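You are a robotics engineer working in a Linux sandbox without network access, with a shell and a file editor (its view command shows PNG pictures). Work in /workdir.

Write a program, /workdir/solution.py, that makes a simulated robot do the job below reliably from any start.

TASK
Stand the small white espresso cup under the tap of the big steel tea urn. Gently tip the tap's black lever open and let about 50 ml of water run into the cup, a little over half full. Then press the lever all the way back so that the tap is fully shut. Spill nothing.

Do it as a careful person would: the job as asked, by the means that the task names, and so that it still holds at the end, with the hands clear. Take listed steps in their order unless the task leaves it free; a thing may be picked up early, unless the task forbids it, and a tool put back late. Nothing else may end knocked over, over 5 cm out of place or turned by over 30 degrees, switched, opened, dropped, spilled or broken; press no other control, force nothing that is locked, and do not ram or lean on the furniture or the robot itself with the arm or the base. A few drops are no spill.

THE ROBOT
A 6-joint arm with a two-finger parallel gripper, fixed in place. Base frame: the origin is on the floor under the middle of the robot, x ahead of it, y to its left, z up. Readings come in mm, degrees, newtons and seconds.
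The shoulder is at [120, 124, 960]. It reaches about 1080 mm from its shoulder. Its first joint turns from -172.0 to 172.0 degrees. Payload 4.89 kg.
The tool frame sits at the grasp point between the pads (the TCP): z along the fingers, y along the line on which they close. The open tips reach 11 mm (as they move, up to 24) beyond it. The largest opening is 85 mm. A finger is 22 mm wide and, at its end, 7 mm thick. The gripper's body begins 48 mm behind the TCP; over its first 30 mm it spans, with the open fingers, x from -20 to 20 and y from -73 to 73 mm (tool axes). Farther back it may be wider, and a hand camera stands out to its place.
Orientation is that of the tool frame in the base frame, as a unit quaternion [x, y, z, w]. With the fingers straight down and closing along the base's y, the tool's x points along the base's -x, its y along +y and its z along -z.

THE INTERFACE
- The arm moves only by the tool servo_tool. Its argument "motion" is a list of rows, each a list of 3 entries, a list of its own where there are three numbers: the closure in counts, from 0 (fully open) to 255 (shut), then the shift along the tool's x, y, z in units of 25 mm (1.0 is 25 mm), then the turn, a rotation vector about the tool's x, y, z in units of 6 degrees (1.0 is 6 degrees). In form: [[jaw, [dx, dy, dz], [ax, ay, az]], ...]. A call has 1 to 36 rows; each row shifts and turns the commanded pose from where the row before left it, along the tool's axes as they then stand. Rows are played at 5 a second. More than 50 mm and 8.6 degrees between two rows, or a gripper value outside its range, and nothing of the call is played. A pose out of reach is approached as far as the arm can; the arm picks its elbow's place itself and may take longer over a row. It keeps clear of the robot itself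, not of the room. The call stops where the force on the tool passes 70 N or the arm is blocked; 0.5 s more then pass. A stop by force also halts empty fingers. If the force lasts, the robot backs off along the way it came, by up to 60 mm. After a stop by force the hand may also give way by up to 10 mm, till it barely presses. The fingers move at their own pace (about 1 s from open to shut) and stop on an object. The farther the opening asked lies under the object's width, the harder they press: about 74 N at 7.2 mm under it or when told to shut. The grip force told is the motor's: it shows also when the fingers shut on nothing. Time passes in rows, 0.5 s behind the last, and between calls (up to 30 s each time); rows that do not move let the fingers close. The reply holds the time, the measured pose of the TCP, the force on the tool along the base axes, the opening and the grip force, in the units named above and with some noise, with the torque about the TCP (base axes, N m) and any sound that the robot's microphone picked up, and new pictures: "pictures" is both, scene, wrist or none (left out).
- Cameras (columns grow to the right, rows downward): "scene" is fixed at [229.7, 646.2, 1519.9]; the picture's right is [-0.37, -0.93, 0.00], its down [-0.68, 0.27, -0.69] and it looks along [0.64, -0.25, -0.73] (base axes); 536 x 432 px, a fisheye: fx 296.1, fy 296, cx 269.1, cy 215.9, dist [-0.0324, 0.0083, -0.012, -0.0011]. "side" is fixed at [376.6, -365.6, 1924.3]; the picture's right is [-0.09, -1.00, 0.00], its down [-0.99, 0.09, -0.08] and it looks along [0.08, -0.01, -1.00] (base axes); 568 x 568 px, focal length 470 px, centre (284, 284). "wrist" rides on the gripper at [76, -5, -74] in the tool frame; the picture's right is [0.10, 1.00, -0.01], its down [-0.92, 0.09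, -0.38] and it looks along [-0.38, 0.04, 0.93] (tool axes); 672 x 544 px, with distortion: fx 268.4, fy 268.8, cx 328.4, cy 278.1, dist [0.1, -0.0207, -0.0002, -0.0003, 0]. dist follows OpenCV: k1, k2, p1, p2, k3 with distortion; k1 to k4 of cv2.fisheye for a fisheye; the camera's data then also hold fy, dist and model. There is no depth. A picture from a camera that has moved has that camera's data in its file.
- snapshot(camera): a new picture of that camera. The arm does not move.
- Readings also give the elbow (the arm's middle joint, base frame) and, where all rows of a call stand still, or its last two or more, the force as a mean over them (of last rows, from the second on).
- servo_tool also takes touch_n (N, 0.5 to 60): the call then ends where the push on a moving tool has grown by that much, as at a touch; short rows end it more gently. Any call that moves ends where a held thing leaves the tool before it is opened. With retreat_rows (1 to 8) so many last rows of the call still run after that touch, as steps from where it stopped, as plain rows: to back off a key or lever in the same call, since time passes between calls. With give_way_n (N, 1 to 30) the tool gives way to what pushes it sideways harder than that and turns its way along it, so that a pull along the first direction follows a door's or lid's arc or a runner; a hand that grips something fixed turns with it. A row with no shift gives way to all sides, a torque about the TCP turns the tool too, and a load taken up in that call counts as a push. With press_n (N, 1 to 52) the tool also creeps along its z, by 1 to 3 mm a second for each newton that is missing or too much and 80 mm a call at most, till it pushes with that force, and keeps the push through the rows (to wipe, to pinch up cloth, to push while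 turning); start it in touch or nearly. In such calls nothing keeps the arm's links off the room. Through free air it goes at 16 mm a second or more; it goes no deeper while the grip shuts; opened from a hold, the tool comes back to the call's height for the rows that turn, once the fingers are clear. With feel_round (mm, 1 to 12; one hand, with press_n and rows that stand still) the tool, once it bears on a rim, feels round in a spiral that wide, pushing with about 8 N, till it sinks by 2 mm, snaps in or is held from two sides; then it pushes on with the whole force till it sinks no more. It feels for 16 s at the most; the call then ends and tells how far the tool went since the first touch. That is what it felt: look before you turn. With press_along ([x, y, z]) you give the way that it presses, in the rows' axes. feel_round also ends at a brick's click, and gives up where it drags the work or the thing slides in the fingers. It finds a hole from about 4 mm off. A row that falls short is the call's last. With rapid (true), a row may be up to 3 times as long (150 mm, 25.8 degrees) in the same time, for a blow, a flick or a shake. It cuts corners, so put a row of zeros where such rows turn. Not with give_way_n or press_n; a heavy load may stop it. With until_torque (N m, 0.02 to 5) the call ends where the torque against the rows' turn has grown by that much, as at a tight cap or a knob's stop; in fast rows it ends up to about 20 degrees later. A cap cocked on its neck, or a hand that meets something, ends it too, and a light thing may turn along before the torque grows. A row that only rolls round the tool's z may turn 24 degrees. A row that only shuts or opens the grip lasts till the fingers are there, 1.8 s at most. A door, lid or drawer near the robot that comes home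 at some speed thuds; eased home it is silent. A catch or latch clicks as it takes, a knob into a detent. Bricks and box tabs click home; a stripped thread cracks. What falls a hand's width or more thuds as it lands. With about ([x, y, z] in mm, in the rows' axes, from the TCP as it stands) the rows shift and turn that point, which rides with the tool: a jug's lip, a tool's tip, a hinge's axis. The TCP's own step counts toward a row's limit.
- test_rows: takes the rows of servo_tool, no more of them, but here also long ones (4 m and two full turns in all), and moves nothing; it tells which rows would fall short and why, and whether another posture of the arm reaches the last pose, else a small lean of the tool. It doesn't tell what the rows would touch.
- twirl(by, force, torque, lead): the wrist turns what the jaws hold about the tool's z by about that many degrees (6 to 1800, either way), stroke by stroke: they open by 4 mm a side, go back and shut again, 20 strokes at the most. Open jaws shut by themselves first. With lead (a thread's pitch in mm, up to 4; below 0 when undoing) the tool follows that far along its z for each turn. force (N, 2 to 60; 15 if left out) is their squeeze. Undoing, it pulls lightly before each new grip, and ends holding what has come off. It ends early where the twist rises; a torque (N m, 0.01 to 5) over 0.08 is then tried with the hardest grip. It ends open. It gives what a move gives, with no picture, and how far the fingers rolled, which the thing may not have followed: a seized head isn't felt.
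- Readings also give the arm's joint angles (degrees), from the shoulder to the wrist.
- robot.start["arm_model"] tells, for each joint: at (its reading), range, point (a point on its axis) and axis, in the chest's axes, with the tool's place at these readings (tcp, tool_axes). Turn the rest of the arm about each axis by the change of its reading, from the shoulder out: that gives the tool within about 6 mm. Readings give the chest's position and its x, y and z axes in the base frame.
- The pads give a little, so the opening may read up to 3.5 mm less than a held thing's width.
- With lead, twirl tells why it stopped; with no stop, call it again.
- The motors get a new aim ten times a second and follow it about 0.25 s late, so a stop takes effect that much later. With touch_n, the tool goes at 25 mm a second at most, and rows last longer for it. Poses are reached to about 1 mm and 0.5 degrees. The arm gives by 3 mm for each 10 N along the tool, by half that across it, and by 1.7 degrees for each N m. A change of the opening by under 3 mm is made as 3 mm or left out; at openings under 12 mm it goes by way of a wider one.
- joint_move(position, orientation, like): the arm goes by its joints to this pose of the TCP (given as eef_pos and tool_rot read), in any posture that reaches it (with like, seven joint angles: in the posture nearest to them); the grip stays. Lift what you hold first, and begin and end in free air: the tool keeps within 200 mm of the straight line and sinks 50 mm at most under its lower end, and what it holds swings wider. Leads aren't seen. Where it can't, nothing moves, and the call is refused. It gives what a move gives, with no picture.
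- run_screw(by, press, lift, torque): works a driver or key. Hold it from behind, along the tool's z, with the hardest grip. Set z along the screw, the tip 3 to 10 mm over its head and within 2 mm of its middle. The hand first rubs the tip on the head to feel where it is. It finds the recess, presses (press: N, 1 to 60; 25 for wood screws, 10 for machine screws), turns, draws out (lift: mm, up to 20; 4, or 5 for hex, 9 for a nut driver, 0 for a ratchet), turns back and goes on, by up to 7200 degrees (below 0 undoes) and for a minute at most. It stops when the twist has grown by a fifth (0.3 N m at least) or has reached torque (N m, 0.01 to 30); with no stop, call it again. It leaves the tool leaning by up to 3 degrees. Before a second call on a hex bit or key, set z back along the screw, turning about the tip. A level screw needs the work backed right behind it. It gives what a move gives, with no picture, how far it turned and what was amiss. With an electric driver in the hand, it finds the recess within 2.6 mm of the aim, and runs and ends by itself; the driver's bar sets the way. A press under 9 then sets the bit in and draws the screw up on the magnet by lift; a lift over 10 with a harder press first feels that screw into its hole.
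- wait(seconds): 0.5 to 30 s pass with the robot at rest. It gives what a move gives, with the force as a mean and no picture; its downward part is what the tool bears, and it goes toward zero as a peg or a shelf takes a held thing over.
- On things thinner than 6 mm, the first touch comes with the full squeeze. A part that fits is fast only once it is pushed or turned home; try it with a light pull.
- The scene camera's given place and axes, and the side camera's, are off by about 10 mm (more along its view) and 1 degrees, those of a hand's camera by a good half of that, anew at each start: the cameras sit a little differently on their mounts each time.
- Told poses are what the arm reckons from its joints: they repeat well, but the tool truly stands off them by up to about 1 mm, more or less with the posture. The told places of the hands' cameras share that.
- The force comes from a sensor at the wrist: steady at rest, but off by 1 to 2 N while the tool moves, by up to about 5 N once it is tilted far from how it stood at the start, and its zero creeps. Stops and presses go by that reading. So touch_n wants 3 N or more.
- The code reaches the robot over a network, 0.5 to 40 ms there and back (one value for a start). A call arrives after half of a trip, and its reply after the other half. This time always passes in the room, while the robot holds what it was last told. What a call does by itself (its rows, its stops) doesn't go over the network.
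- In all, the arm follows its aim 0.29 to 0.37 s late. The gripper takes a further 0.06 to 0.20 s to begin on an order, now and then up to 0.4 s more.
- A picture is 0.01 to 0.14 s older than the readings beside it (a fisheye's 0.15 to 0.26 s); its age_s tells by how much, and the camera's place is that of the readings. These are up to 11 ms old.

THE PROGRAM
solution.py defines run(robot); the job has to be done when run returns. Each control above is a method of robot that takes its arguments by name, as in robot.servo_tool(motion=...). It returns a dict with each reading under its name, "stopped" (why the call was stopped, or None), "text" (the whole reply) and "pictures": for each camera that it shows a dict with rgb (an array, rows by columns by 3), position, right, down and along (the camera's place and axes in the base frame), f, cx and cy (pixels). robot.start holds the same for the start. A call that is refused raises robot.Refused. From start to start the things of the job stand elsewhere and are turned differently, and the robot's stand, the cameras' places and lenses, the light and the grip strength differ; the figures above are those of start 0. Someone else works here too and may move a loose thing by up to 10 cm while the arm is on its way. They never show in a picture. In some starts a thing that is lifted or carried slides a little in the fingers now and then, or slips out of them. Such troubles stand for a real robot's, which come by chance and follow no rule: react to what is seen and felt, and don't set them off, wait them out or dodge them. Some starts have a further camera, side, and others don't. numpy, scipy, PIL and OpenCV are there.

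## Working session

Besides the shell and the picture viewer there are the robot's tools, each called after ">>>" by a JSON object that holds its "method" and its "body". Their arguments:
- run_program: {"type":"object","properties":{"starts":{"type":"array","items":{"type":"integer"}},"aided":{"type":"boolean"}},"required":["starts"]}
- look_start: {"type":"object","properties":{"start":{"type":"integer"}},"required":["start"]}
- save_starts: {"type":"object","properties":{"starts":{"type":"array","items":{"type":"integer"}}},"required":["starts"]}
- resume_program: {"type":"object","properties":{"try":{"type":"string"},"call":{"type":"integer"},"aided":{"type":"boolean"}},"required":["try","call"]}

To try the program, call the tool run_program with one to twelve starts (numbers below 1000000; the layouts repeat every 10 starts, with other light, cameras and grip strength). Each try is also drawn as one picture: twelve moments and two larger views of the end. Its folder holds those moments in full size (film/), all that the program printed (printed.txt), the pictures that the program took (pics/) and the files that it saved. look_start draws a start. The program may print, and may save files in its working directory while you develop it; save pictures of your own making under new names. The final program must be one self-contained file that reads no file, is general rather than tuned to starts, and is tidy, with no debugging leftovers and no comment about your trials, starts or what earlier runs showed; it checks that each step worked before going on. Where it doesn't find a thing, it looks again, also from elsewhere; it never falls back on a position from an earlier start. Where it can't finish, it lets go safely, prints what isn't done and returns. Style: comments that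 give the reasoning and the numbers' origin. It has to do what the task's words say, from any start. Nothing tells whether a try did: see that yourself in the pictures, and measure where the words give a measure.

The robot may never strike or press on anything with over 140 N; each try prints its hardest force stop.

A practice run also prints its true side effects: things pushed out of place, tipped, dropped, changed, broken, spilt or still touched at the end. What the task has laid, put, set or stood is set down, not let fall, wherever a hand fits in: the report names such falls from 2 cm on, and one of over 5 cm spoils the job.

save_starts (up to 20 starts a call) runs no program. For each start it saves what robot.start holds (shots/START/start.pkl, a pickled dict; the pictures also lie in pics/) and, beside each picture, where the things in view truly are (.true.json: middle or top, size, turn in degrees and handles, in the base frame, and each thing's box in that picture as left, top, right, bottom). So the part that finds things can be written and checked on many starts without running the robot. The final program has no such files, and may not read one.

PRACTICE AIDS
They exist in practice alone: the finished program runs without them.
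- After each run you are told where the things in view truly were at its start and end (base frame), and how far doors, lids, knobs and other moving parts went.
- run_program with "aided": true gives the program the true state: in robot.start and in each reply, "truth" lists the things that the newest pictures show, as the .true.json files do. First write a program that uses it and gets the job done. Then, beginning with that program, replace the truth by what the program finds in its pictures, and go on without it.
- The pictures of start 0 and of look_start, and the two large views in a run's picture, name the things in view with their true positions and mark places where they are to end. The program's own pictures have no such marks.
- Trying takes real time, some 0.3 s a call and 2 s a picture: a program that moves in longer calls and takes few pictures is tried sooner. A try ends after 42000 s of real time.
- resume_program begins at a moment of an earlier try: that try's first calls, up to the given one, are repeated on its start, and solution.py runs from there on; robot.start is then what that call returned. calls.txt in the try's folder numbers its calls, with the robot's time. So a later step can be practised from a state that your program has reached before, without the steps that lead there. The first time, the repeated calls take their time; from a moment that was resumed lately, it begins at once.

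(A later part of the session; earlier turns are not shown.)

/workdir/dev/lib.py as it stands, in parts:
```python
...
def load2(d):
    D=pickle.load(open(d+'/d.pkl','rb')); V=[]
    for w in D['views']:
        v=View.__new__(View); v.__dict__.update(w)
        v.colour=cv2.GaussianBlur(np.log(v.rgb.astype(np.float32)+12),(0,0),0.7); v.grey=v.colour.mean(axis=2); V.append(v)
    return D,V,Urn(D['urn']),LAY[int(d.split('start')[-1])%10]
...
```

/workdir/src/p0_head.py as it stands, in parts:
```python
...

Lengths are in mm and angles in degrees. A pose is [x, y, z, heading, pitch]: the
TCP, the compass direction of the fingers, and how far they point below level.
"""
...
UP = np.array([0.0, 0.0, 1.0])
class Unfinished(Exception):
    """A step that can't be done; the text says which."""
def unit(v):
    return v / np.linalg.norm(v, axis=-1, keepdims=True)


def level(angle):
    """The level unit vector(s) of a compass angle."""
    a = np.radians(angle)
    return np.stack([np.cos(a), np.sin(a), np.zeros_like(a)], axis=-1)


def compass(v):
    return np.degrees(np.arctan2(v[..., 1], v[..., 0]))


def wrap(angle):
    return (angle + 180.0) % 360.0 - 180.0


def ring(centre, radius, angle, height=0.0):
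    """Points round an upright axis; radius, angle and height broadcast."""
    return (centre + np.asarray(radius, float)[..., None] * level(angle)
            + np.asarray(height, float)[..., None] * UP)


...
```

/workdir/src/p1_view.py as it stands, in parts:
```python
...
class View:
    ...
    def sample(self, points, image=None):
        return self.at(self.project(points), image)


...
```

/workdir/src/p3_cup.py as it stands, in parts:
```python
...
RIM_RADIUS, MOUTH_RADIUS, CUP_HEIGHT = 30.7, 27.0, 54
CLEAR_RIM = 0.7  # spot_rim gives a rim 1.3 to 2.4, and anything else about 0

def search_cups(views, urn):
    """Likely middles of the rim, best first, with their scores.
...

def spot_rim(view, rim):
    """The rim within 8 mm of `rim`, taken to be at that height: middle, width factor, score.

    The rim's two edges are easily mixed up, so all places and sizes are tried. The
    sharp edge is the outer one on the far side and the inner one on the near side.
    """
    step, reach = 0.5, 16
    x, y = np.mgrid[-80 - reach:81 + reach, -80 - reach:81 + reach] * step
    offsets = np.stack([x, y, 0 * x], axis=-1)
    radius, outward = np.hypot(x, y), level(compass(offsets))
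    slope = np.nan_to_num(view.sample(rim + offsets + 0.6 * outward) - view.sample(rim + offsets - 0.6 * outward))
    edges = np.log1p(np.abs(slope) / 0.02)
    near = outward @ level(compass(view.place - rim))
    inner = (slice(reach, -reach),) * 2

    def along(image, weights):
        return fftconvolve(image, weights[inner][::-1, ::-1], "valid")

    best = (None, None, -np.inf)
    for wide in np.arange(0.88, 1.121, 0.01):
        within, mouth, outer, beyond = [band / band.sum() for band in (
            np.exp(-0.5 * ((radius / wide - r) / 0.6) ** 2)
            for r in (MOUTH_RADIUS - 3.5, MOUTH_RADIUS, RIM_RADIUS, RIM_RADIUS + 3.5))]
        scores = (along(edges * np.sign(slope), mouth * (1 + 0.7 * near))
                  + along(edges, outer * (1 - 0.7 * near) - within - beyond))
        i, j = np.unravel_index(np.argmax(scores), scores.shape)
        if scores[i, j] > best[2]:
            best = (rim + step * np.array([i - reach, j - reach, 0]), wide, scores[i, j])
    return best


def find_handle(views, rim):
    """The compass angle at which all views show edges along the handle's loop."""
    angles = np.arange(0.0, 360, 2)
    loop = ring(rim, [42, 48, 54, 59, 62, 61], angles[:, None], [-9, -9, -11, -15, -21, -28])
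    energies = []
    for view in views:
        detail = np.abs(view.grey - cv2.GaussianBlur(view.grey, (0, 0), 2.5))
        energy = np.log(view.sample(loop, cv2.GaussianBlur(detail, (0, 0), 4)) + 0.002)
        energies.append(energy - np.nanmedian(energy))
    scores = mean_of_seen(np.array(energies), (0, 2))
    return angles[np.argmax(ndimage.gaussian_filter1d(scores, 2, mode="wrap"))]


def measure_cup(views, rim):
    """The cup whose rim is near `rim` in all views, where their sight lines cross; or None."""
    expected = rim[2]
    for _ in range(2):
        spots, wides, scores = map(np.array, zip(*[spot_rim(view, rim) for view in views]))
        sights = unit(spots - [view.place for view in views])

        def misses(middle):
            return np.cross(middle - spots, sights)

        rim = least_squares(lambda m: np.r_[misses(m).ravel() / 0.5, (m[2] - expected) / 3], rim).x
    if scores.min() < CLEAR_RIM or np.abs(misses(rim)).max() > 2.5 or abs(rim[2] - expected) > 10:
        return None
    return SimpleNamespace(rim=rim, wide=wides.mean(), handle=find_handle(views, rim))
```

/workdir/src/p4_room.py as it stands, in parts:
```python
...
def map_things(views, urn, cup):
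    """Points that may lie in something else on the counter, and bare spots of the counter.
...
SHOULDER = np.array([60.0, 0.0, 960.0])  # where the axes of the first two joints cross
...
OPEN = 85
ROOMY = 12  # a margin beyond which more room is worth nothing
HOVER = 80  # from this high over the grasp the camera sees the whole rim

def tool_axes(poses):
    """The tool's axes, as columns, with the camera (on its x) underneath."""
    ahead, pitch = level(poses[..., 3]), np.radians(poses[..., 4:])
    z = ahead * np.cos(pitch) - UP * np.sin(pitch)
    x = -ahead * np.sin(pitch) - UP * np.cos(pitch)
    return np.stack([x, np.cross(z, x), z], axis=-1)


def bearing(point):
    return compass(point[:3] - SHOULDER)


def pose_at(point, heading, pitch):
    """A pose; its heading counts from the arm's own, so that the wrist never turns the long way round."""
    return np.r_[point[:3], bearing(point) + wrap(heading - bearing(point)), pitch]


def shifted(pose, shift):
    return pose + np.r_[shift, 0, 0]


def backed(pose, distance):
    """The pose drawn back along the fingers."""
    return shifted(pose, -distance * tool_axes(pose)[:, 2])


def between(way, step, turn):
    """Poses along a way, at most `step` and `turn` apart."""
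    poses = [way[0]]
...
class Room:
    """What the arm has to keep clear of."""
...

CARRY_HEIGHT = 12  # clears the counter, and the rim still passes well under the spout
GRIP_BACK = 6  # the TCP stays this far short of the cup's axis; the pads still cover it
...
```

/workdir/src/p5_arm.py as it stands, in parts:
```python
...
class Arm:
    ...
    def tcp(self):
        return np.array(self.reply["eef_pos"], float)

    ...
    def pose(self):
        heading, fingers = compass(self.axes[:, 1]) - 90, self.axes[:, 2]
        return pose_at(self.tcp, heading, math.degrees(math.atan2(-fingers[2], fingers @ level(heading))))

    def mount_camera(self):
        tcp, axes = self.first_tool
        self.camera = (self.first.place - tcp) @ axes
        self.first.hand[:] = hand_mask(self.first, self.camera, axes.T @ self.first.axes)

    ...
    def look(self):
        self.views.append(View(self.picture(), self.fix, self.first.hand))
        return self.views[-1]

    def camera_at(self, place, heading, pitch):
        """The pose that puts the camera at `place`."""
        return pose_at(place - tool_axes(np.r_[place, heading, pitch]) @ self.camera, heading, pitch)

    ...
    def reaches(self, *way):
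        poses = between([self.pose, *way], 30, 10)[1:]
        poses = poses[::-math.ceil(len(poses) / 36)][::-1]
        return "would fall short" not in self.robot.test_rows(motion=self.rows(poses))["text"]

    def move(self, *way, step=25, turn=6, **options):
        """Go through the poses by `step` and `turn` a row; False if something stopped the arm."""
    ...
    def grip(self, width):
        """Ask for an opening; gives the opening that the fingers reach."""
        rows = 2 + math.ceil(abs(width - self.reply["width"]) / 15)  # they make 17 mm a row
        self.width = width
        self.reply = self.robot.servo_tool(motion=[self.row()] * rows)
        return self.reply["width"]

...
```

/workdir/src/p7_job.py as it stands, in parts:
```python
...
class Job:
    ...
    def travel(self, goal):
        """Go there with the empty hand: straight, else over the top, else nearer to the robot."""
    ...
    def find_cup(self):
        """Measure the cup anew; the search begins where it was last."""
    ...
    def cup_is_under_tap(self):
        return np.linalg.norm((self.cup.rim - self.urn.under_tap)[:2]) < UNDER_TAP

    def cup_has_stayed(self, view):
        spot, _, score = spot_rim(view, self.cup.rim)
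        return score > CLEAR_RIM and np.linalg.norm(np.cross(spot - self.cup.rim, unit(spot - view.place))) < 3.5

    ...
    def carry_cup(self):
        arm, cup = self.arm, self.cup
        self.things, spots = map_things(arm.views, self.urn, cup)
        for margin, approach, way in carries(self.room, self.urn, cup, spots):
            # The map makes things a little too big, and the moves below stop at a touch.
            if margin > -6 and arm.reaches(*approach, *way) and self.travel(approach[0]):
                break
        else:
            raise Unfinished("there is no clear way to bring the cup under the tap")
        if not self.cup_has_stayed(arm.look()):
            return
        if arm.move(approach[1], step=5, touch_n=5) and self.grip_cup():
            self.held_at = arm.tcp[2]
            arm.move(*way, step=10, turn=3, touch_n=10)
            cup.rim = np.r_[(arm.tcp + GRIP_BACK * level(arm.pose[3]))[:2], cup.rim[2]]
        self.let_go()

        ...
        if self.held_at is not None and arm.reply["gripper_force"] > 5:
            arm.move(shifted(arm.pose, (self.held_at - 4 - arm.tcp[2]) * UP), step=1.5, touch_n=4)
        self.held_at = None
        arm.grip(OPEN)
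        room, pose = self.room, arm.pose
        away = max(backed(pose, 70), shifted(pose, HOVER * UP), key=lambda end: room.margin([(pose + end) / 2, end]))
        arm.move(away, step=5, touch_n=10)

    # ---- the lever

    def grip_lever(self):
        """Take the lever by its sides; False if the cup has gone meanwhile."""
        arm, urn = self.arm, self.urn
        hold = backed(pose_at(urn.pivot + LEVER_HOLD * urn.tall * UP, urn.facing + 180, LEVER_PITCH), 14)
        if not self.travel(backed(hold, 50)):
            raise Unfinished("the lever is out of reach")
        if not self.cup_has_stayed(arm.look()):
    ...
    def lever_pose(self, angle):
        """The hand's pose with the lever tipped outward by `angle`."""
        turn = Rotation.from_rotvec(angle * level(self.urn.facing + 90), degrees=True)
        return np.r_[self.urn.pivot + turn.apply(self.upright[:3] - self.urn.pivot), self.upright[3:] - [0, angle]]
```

```bash
cd /workdir && python - <<'EOF'
s=open('src/p0_head.py').read()
s=s.replace("""A pose is [x, y, z, heading, pitch]: the
TCP, the compass direction of the fingers, and how far they point below level.""","""A pose is [x, y, z, heading, pitch, bank]:
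the TCP, the compass direction of the fingers, how far they point below level, and
how far the line on which they close is off level.""")
s+='''

def tipping(toward, angle):
    """The turn that tips an upright thing toward a compass direction."""
    return Rotation.from_rotvec(angle * level(toward + 90), degrees=True).as_matrix()
'''
open('src/p0_head.py','w').write(s)

s=open('src/p3_cup.py').read()
s=s.replace('''def spot_rim(view, rim):
    """The rim within 8 mm of `rim`, taken to be at that height: middle, width factor, score.''','''def spot_rim(view, rim, tilt):
    """The rim within 8 mm of `rim`, in the plane so tilted: its middle, width factor and score.''')
s=s.replace('''    radius, outward = np.hypot(x, y), level(compass(offsets))
    slope = np.nan_to_num(view.sample(rim + offsets + 0.6 * outward) - view.sample(rim + offsets - 0.6 * outward))''',
'''    radius, points, outward = np.hypot(x, y), rim + offsets @ tilt.T, level(compass(offsets)) @ tilt.T
    slope = np.nan_to_num(view.sample(points + 0.6 * outward) - view.sample(points - 0.6 * outward))''')
s=s.replace("rim + step * np.array([i - reach, j - reach, 0])","rim + step * tilt @ [i - reach, j - reach, 0]")
s=s.replace("def find_handle(views, rim):","def find_handle(views, rim, lean):")
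s=s.replace("    loop = ring(rim, [42, 48, 54, 59, 62, 61], angles[:, None], [-9, -9, -11, -15, -21, -28])",
"    reach, _, height = tipping(0, lean) @ [[42, 48, 54, 59, 62, 61], [0] * 6, [-9, -9, -11, -15, -21, -28]]\n    loop = ring(rim, reach, angles[:, None], height)")
s=s[:s.index("def measure_cup")]+'''def fit_cup(views, rim, lean):
    """The cup, taken to lean that much, where the sight lines to its rim cross."""
    expected = rim[2]
    for _ in range(2):
        handle = find_handle(views, rim, lean)
        spots, wides, scores = map(np.array, zip(*[spot_rim(view, rim, tipping(handle, lean)) for view in views]))
        sights = unit(spots - [view.place for view in views])

        def misses(middle):
            return np.cross(middle - spots, sights)

        rim = least_squares(lambda m: np.r_[misses(m).ravel() / 0.5, (m[2] - expected) / 3], rim).x
    fits = scores.min() > CLEAR_RIM and np.abs(misses(rim)).max() < 2.5 and abs(rim[2] - expected) < 10
    return SimpleNamespace(rim=rim, wide=wides.mean(), handle=handle, lean=lean, score=scores.mean(), fits=fits)


def measure_cup(views, rim):
    """The cup near `rim`, standing or leaning, whichever fits better; None if the views don't agree on it."""
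    cup = max((fit_cup(views, rim, lean) for lean in (0, LEANING)), key=lambda cup: cup.score)
    return cup if cup.fits else None
'''
s=s.replace("CLEAR_RIM = 0.7","LEANING = 16  # the heavy handle gives the cup a second rest: leaning on it by this much\nCLEAR_RIM = 0.7")
open('src/p3_cup.py','w').write(s)

s=open('src/p4_room.py').read()
a=s.index("def tool_axes"); b=s.index("def backed")
s=s[:a]+'''def tool_axes(poses):
    """The tool's axes, as columns, with the camera (on its x) underneath."""
    return Rotation.from_euler("ZXY", poses[..., [3, 5, 4]] + [0, 0, 90], degrees=True).as_matrix()


def bearing(point):
    return compass(point[:3] - SHOULDER)


def pose_at(point, heading, pitch, bank=0.0):
    """A pose; its heading counts from the arm's own, so that the wrist never turns the long way round."""
    return np.r_[point[:3], bearing(point) + wrap(heading - bearing(point)), pitch, bank]


def pose_of(point, axes):
    heading, bank, dip = Rotation.from_matrix(axes).as_euler("ZXY", degrees=True)
    return pose_at(point, heading, wrap(dip - 90), bank)


def shifted(pose, shift):
    return pose + np.r_[shift, 0, 0, 0]


def turned(pose, pivot, turn):
    return pose_of(pivot + turn @ (pose[:3] - pivot), turn @ tool_axes(pose))


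'''+s[b:]
s=s[:s.index("CARRY_HEIGHT = 12")]+'''CARRY_HEIGHT = 17  # low, so that a cup that slips out hardly falls; the rim passes well under the spout
GRIP_BACK, GRIP_DEPTH = 5, 3  # the TCP from the rim's middle: the pads then hold the rim at their centre
# The fingers pass the handle if it points within 35 degrees back at the hand, or within 40 ahead.
HANDLE_TURNS = (180, 168, -168, 156, -156, 145, -145, 40, -40, 25, -25, 0)


def best_first(plans):
    return sorted(plans, key=lambda plan: plan.cost - min(plan.margin, ROOMY))


def extended(plan, margin, cost, way):
    return SimpleNamespace(margin=min(plan.margin, margin), cost=plan.cost + cost, way=way,
                           handle=plan.handle, approach=plan.approach)


def grasps(room, cup, pitch):
    """Plans that end with the cup lifted and upright, and the hand at that pitch.

    A plan has its margin and cost, the handle's turn from the hand's heading, the
    approach of the open hand, and the way with the cup.
    """
    for handle in HANDLE_TURNS:
        heading = cup.handle - handle
        upright = pose_at(ring(cup.rim, -GRIP_BACK, heading, -GRIP_DEPTH), heading, pitch)
        grasp = turned(upright, cup.rim, tipping(cup.handle, cup.lean))
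        twist = abs(upright[3] - bearing(upright))
        if twist > 115:
            continue
        # A steep hand sees the rim all the way down, and its camera passes over a cup that
        # is moved meanwhile. Near the urn it has to come flatter, and under the tap aslant.
        options = []
        for rank, (steep, slant) in enumerate(((80, 0), (68, 0), (0, 0), (0, 60))):
            low = np.r_[grasp[:4], max(steep, grasp[4]), grasp[5]]
            approach = [shifted(low, part * (HOVER * UP - slant * level(heading))) for part in (1, 0.3, 0)] + [grasp]
            options.append(SimpleNamespace(margin=room.margin(approach), handle=handle, approach=approach,
                                           cost=0.04 * (180 - abs(handle)) + (twist / 50) ** 2 + 1.5 * rank,
                                           way=[shifted(upright, CARRY_HEIGHT * UP)]))
        yield best_first(options)[0]


def set_down_margin(room, way, handle):
    """The margin for going along a way with the cup, setting it down and drawing the hand back."""
    down = shifted(way[-1], -CARRY_HEIGHT * UP)
    return min(room.margin([*way, down], handle), room.margin([down, backed(down, 70)]))


def carries(room, urn, cup, spots):
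    """Plans to bring the cup under the tap, straight or by way of one of the bare spots."""
    ends = []
    # A steeper hand lifts the wrist over the teapots but comes nearer to the lever, so
    # the cup then stands farther out; the stream still meets its flat bottom.
    for pitch, set_out in ((46, 3), (52, 5), (57, 9)):
        for plan, askew in itertools.product(grasps(room, cup, pitch), range(-50, 51, 10)):
            heading, lifted = urn.facing + 180 + askew, plan.way[0]
            goal = np.r_[(urn.under_tap + set_out * urn.out)[:2], lifted[2]]
            way = [pose_at(ring(goal, -GRIP_BACK - before, heading), heading, pitch) for before in (50, 0)]
            ends.append(extended(plan, set_down_margin(room, way, plan.handle),
                                 0.04 * abs(askew) + set_out / 10, [lifted, *way]))
    detour = np.linalg.norm(spots - cup.rim, axis=1) + np.linalg.norm(spots - urn.under_tap, axis=1)
    plans = []
    for plan in best_first(ends)[:12]:
        lifted, entry, last = plan.way
        options = []
        for stop in [[]] + [[np.r_[spot[:2], entry[2], heading, entry[4:]]] for spot in spots[np.argsort(detour)[:60]]
                            for heading in np.linspace(lifted[3], entry[3], 3)]:
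            margin = room.margin([lifted, *stop, entry], plan.handle)
            options.append(extended(plan, margin, len(stop), [lifted, *stop, entry, last]))
            if margin >= min(plan.margin, ROOMY):
                break
        plans.append(best_first(options)[0])
    return best_first(plans)


def turnings(room, cup, turns):
    """Plans to set the cup upright where it is, turned by one of `turns`, best with its handle to the robot."""
    plans = []
    for pitch in range(38, 75, 6):
        for plan, turn in itertools.product(grasps(room, cup, pitch), turns):
            way = [*plan.way, turned(plan.way[0], cup.rim, Rotation.from_euler("z", turn, degrees=True).as_matrix())]
            if abs(way[-1][3] - bearing(cup.rim)) < 115:
                cost = 0.05 * abs(wrap(cup.handle + turn - bearing(cup.rim) - 180)) - pitch / 20
                plans.append(extended(plan, set_down_margin(room, way, plan.handle), cost, way))
    return best_first(plans)
'''
open('src/p4_room.py','w').write(s)

s=open('src/p5_arm.py').read()
a=s.index("        heading, fingers = compass"); b=s.index("    def mount_camera")
s=s[:a]+"        return pose_of(self.tcp, self.axes)\n\n"+s[b:]
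s=s.replace("tool_axes(np.r_[place, heading, pitch])","tool_axes(pose_at(place, heading, pitch))")
open('src/p5_arm.py','w').write(s)

s=open('src/p7_job.py').read()
a=s.index("    def cup_has_stayed"); b=s.index("    # ---- the lever")
s=s[:a]+'''    def cup_has_stayed(self):
        """Look whether the cup is still in its place; from too low to see its rim, the grip has to tell."""
        arm, cup = self.arm, self.cup
        tilt = tipping(cup.handle, cup.lean)
        sight = unit(arm.tcp + arm.axes @ arm.camera - cup.rim)
        if sight @ tilt[:, 2] < 0.38:
            return True
        spot, _, score = spot_rim(arm.look(), cup.rim, tilt)
        return score > CLEAR_RIM and np.linalg.norm(np.cross(spot - cup.rim, sight)) < 4

    def stand_cup(self):
        """Bring the cup under the tap; if it is moved, slips or leans, it is looked for and taken again."""
        for _ in range(10):
            self.find_cup()
            if self.cup_is_under_tap() and not self.cup.lean:
                return
            self.move_cup(self.begin_plan())
        raise Unfinished("the cup didn't come to stand under the tap")

    def begin_plan(self):
        """Choose how to move the cup, and go to where that begins."""
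        urn, cup = self.urn, self.cup
        self.things, spots = map_things(self.arm.views, urn, cup)
        room = self.room
        plans = carries(room, urn, cup, spots)
        if not plans or plans[0].margin < 0:
            plans = best_first(plans + turnings(room, cup, [-90, -60, 60, 90] + [0] * bool(cup.lean)))
        for plan in plans:
            # The map makes things a little too big, and moves near the counter stop at a touch.
            if plan.margin > -6 and self.arm.reaches(*plan.approach, *plan.way) and self.travel(plan.approach[0]):
                return plan
        raise Unfinished("there is no clear way to bring the cup under the tap")

    def move_cup(self, plan):
        arm, cup = self.arm, self.cup
        if all(self.cup_has_stayed() and arm.move(pose, step=5, turn=3, touch_n=5)
               for pose in plan.approach[1:]) and self.grip_cup():
            self.held_at = arm.tcp[2]
            arm.move(*plan.way, step=10, turn=3, touch_n=10)  # ends early if the cup slips out
            cup.rim = np.r_[ring(arm.tcp, GRIP_BACK, arm.pose[3])[:2], cup.rim[2]]
        self.let_go()

    def grip_cup(self):
        """Close to 8 mm under the cup's width, a firm grip; True if something that wide is held."""
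        width = 2 * RIM_RADIUS * self.cup.wide
        return abs(self.arm.grip(width - 8) - width) < 4.5 and self.arm.reply["gripper_force"] > 10

    def let_go(self):
        """Set down the cup if it is held, open the hand and draw it away."""
        arm = self.arm
        if self.held_at is not None and arm.reply["gripper_force"] > 5:
            arm.move(shifted(arm.pose, (self.held_at - 10 - arm.tcp[2]) * UP), step=1.5, touch_n=4)
        self.held_at = None
        arm.grip(OPEN)
        room, pose = self.room, arm.pose
        away = max(shifted(pose, HOVER * UP), backed(pose, 70), key=lambda end: room.margin([(pose + end) / 2, end]))
        arm.move(away, step=5, touch_n=10)

'''+s[b:]
s=s.replace("self.cup_has_stayed(arm.look())","self.cup_has_stayed()")
a=s.index("        turn = Rotation.from_rotvec(angle")
s=s[:a]+"        return turned(self.upright, self.urn.pivot, tipping(self.urn.facing, angle))\n"
open('src/p7_job.py','w').write(s)
EOF
cat > dev/t8.py <<'EOF'
from lib import *
for d,ks in (('runs/011_start2',(11,15,18,24)),('runs/011_start16',(11,15,18)),('runs/011_start1',(11,15,18)),('runs/011_start9',(11,15,19))):
  D,V,u,T=load2(d)
  for k in ks:
    W=V[k:k+3]; sc,p=search_cups(W,u)[0]
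    print(d,k,round(sc,2),[(c.rim.round(1),round(c.wide,2),c.handle,round(c.score,2),bool(c.fits)) for c in (fit_cup(W,p,l) for l in (0,16))])
D,V,u,T=load2('runs/011_start2'); cam=np.array([76,-5,-74.])
cup=measure_cup(V[15:18],search_cups(V[15:18],u)[0][1]); P,spots=map_things(V[:18],u,cup); room=Room(u,cam,P)
for f in (lambda:carries(room,u,cup,spots),lambda:turnings(room,cup,[-90,-60,60,90,0])):
    t0=time.time(); pl=f()
    for p in pl[:3]: print(round(p.margin,1),round(p.cost,1),p.handle,p.approach[-1],p.way[-1],len(p.way),round(time.time()-t0,1))
EOF
timeout 300 python dev/t8.py | sed 's/array//g; s/np.float64//g'
```

```text
runs/011_start2 11 0.77 [(([ 629.9, -530.3,  926.2]), (0.98), (308.0), (1.63), True), (([ 627. , -527. ,  923.9]), (0.92), (310.0), (1.23), True)]
runs/011_start2 15 0.62 [(([ 473.3, -656.9,  947.1]), (1.01), (268.0), (0.06), False), (([ 469.6, -662.1,  930.1]), (1.12), (214.0), (-0.06), False)]
runs/011_start2 18 0.57 [(([ 477.5, -681.5,  922.7]), (0.98), (274.0), (0.4), False), (([ 479.5, -673.8,  915. ]), (0.97), (200.0), (-0.11), False)]
runs/011_start2 24 0.55 [(([ 471.4, -679.1,  932.2]), (0.91), (284.0), (0.86), False), (([ 472.8, -677.5,  931.5]), (0.94), (230.0), (1.19), True)]
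runs/011_start16 11 0.81 [(([596.7,  13.8, 945.4]), (1.02), (74.0), (2.07), True), (([596.6,  10.6, 939.7]), (0.95), (74.0), (1.37), True)]
runs/011_start16 15 0.57 [(([598.2, 104.8, 954.6]), (0.99), (248.0), (1.08), False), (([601.2, 103.8, 947.2]), (1.02), (72.0), (2.1), True)]
runs/011_start16 18 0.64 [(([604.3, 101.6, 936.5]), (1.0), (72.0), (0.37), False), (([601.7,  97.8, 936. ]), (0.93), (72.0), (0.73), False)]
runs/011_start1 11 0.9 [(([ 416.4, -397.6,  960.1]), (1.01), (214.0), (2.2), True), (([ 417.4, -396.7,  960. ]), (0.96), (226.0), (1.47), False)]
runs/011_start1 15 0.89 [(([ 437.1, -492.8,  960.3]), (1.01), (218.0), (2.15), True), (([ 441. , -491.6,  955.2]), (0.9), (234.0), (1.45), True)]
runs/011_start1 18 0.77 [(([ 362.2, -722.6,  961.8]), (1.03), (342.0), (2.46), True), (([ 360.8, -718.6,  957.2]), (0.94), (296.0), (1.28), True)]
runs/011_start9 11 0.3 [(([ 201. , -897.5,  965.9]), (0.94), (272.0), (0.08), False), (([ 199.8, -880.3,  978.5]), (0.91), (112.0), (0.02), False)]
runs/011_start9 15 0.87 [(([ 274.4, -407.4,  952.5]), (1.0), (34.0), (2.06), True), (([ 273.8, -410.4,  945.8]), (0.96), (26.0), (1.4), True)]
runs/011_start9 19 0.77 [(([ 369.4, -710.6,  952.2]), (1.01), (332.0), (2.56), True), (([ 365.4, -709.4,  948. ]), (0.92), (334.0), (1.15), True)]Traceback (most recent call last):
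  File "/workdir/dev/t8.py", line 8, in <module>
    cup=measure_cup(V[15:18],search_cups(V[15:18],u)[0][1]); P,spots=map_things(V[:18],u,cup); room=Room(u,cam,P)
                                                                     ~~~~~~~~~~^^^^^^^^^^^^^^
  File "ALL", line 516, in map_things
AttributeError: 'NoneType' object has no attribute 'rim'
```

```bash
cd /workdir && wc -l src/*.py && cat src/p0_head.py src/p1_view.py
```

```text
   62 src/p0_head.py
  188 src/p1_view.py
  139 src/p2_urn.py
  101 src/p3_cup.py
  248 src/p4_room.py
   86 src/p5_arm.py
  218 src/p7_job.py
 1042 total
"""Draw about 50 ml of water from the tea urn into the espresso cup.

Everything is found with the wrist camera, by fitting the outlines of the urn's
foot, the lever and the cup's rim to pictures from several sides. The hand works
with its camera underneath: that keeps the last joint mid-range and lets the
camera look into the cup while the fingers hold the lever, so the tap is shut by
the water level that is seen and not by a clock.

Lengths are in mm and angles in degrees. A pose is [x, y, z, heading, pitch, bank]:
the TCP, the compass direction of the fingers, how far they point below level, and
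how far the line on which they close is off level.
"""
import itertools
import math
from types import SimpleNamespace

import cv2
import numpy as np
from scipy import ndimage
from scipy.optimize import least_squares
from scipy.signal import fftconvolve
from scipy.spatial import cKDTree
from scipy.spatial.transform import Rotation

UP = np.array([0.0, 0.0, 1.0])


class Unfinished(Exception):
    """A step that can't be done; the text says which."""


def unit(v):
    return v / np.linalg.norm(v, axis=-1, keepdims=True)


def level(angle):
    """The level unit vector(s) of a compass angle."""
    a = np.radians(angle)
    return np.stack([np.cos(a), np.sin(a), np.zeros_like(a)], axis=-1)


def compass(v):
    return np.degrees(np.arctan2(v[..., 1], v[..., 0]))


def wrap(angle):
    return (angle + 180.0) % 360.0 - 180.0


def ring(centre, radius, angle, height=0.0):
    """Points round an upright axis; radius, angle and height broadcast."""
    return (centre + np.asarray(radius, float)[..., None] * level(angle)
            + np.asarray(height, float)[..., None] * UP)


def first_of(entries):
    return entries[0]


def tipping(toward, angle):
    """The turn that tips an upright thing toward a compass direction."""
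    return Rotation.from_rotvec(angle * level(toward + 90), degrees=True).as_matrix()


# ---------------------------------------------------------------- pictures

MOUNT_DOUBT = np.array([4, 4, 7, 0.4, 0.4, 0.4])  # how far off the camera's mount is told
GRAIN = 0.008  # in log brightness: what the smoothed noise of a picture stays under


class View:
    """One wrist picture with the camera's pose.

    `fix` is the correction of the camera's mount (shift, then turn, in its own
    axes). All views share that array, so calibrating improves earlier ones too.
    """

    def __init__(self, picture, fix, hand_mask=None):
        self.rgb = picture["rgb"]
        self.told_place = np.array(picture["position"], float)
        self.told_axes = np.column_stack([picture[k] for k in ("right", "down", "along")])
        self.focal = np.array([picture["f"], picture.get("fy", picture["f"])])
        self.middle = np.array([picture["cx"], picture["cy"]])
        self.dist = np.array(picture.get("dist", np.zeros(5)), float)
        self.fix = fix
        self.hand = np.zeros(self.rgb.shape[:2], bool) if hand_mask is None else hand_mask
        # In log brightness a contrast doesn't depend on the exposure; the offset
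        # keeps the grain in black parts from counting as contrast.
        self.colour = cv2.GaussianBlur(np.log(self.rgb.astype(np.float32) + 12), (0, 0), 0.7)
        self.grey = self.colour.mean(axis=2)

    @property
    def place(self):
        return self.told_place + self.told_axes @ self.fix[:3]

    @property
    def axes(self):
        return self.told_axes @ cv2.Rodrigues(np.radians(self.fix[3:]))[0]

    def project(self, points):
        """Pixels of base-frame points; far off the picture for points out of view."""
        q = (points - self.place) @ self.axes
        depth = np.maximum(q[..., 2], 1e-3)
        x, y = q[..., 0] / depth, q[..., 1] / depth
        r2 = x * x + y * y
        k1, k2, p1, p2, k3 = self.dist
        gain = 1 + r2 * (k1 + r2 * (k2 + r2 * k3))
        bent = np.stack([x * gain + 2 * p1 * x * y + p2 * (r2 + 2 * x * x),
                         y * gain + 2 * p2 * x * y + p1 * (r2 + 2 * y * y)], axis=-1)
        # Beyond about 56 degrees off the axis the lens polynomial folds back.
        return np.where((r2 < 2.2)[..., None], bent * self.focal + self.middle, -1e3)

    def rays(self, pixels):
        """Unit rays of pixels, in the camera's axes."""
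        bent = ((pixels - self.middle) / self.focal).reshape(-1, 1, 2)
        flat = cv2.undistortPoints(bent, np.eye(3), self.dist).reshape(pixels.shape)
        return unit(np.concatenate([flat, np.ones_like(flat[..., :1])], axis=-1))

    def at(self, pixels, image=None):
        """Values of a one-channel image; NaN off the picture or behind the hand."""
        image = self.grey if image is None else image
        shown = np.where(self.hand, np.float32(np.nan), image)
        where = [pixels[..., 1].ravel(), pixels[..., 0].ravel()]
        return ndimage.map_coordinates(shown, where, order=1, cval=np.nan).reshape(pixels.shape[:-1])

    def sample(self, points, image=None):
        return self.at(self.project(points), image)


def hand_mask(view, place, axes):
    """The pixels that the open gripper covers, for a camera so mounted on the tool."""
    rows, columns = np.indices(view.grey.shape, dtype=float)
    rays = view.rays(np.stack([columns, rows], axis=-1)) @ axes.T
    mask = np.zeros(view.grey.shape, bool)
    for x in (-18, -11, -5, 0, 5, 11, 18):  # cut the gripper in planes across its width
        reach = (x - place[0]) / np.minimum(rays[..., 0], -1e-3)
        y, z = np.abs(place[1] + reach * rays[..., 1]), place[2] + reach * rays[..., 2]
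        if abs(x) <= 11:
            mask |= (y > 41) & (y < 53) & (z < 12) & (z > -45)  # fingers
        mask |= (y < 76) & (z < -30) & (z > -140) & ((y > 75 + z) | (z < -62))  # links, palm
    return ndimage.binary_dilation(mask, iterations=8)


def mean_of_seen(values, axis, least=1):
    """The mean without the NaNs; divided by `least` where fewer than that are seen."""
    return np.nansum(values, axis) / np.maximum(np.isfinite(values).sum(axis), least)


def calibrate(views):
    """Correct the camera's mount, which is told some 5 mm and half a degree off.

    Two rays to one feature of the room meet only if the mount is right.
    """
    sift = cv2.SIFT_create(nfeatures=700, contrastThreshold=0.015)
    features = []
    for view in views:
        grey = cv2.cvtColor(view.rgb, cv2.COLOR_RGB2GRAY)
        points, marks = sift.detectAndCompute(grey, (~view.hand).astype(np.uint8))
        if len(points) > 10:
            # OpenCV's SIFT tells places a quarter pixel too far right and down.
            features.append((view, view.rays(np.array([p.pt for p in points]) - 0.25), marks))

    def misses(a, rays_a, b, rays_b):
        """How far the rays pass each other, in pixels."""
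        base = unit(b.place - a.place)
        ra, rb = rays_a @ a.axes.T, rays_b @ b.axes.T
        na, nb = np.cross(base, ra), np.cross(base, rb)
        return a.focal[0] * (na * rb).sum(1) / np.sqrt((na ** 2 + nb ** 2).sum(1))

    pairs = []
    for (a, rays_a, marks_a), (b, rays_b, marks_b) in itertools.combinations(features, 2):
        found = [(m.queryIdx, m.trainIdx) for m, n in cv2.BFMatcher().knnMatch(marks_a, marks_b, 2)
                 if m.distance < 0.75 * n.distance]
        if len(found) >= 5 and np.linalg.norm(b.place - a.place) > 30:
            i, j = np.transpose(found)
            near = np.abs(misses(a, rays_a[i], b, rays_b[j])) < 6
            pairs.append((a, rays_a[i[near]], b, rays_b[j[near]]))
    fix = views[0].fix

    def residuals(x):
        fix[:] = x
        return np.concatenate([soften(misses(*pair) / 0.5) for pair in pairs] + [x / MOUNT_DOUBT])

    fix[:] = least_squares(residuals, fix.copy(), x_scale=MOUNT_DOUBT).x
    return sum(len(p[1]) for p in pairs)


def soften(r):
    """Residuals reshaped so that least squares on them is Cauchy's robust fit."""
    return np.sign(r) * np.sqrt(np.log1p(r * r))


def find_edges(view, points, along, brighter, reach):
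    """Look across an outline for its edge, up to `reach` pixels to each side.

    The outline has `points`, its directions `along` there, and vectors that point
    to its `brighter` side (zero if either side may be). Gives the edge's pixels,
    the outline's normals in the picture and the edge's steepness (0 if unseen).
    """
    pixels = view.project(points)
    normals = unit((view.project(points + 0.1 * along) - pixels)[:, ::-1] * [1, -1] + 1e-9)
    side = np.sign(((view.project(points + 0.1 * brighter) - pixels) * normals).sum(1))[:, None]
    steps = np.arange(-reach - 1, reach + 1.01, 0.25)
    values = view.at(pixels[:, None] + steps[:, None] * normals[:, None])
    slope = (values[:, 8:] - values[:, :-8]) / 2
    slope = np.nan_to_num(np.where(side == 0, np.abs(slope), slope * side))
    steps = steps[4:-4]
    peaks = np.where(slope == ndimage.maximum_filter1d(slope, 5, axis=1), slope, 0)
    peaks[:, [0, -1]] = 0
    best = np.argmax(peaks * np.exp(-0.5 * (steps / reach) ** 2), axis=1)
    steepness = peaks[np.arange(len(best)), best]
    return pixels + steps[best, None] * normals, normals, np.where(np.isfinite(values).all(1), steepness, np.nan)


def fit_outline(views, outline, start, doubt, reaches, clear_edge, with_mount=False):
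    """Move a thing's figures until its outline lies on the edges in all views.

    outline(figures, view) gives what find_edges takes; `doubt` is how far each
    figure may be from `start`; an edge counts fully from the steepness
    `clear_edge` on. Gives the figures and, for each view, the share of the
    outline that lies within a pixel of an edge.
    """
    fix, count = views[0].fix, len(start)
    if with_mount:
        start, doubt = np.r_[start, fix], np.r_[doubt, MOUNT_DOUBT * with_mount]
    x = start = np.array(start, float)

    def offsets(x):
        if with_mount:
            fix[:] = x[count:]
        return [((view.project(outline(x[:count], view)[0]) - pixels) * normals).sum(1)
                for view, (pixels, normals, _) in zip(views, edges)]

    def residuals(x):
        return np.r_[soften(np.concatenate(offsets(x)) / noise) * np.concatenate(weights),
                     (x - start) / doubt]

    for reach in reaches:
        edges = [find_edges(view, *outline(x[:count], view), reach) for view in views]
        weights = [np.clip(np.nan_to_num(e[2]) / clear_edge, 0, 1) for e in edges]
        noise = max(0.6, reach / 4)
        x = least_squares(residuals, x, x_scale=doubt, ftol=1e-3).x
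    shares = [np.mean(w * (np.abs(off) < 1)) for w, off in zip(weights, offsets(x))]
    return x[:count], np.array(shares)


def join(*pieces):
    """One outline from pieces (points, along, brighter)."""
    return [np.concatenate([np.broadcast_to(piece[k], piece[0].shape) for piece in pieces])
            for k in range(3)]
```

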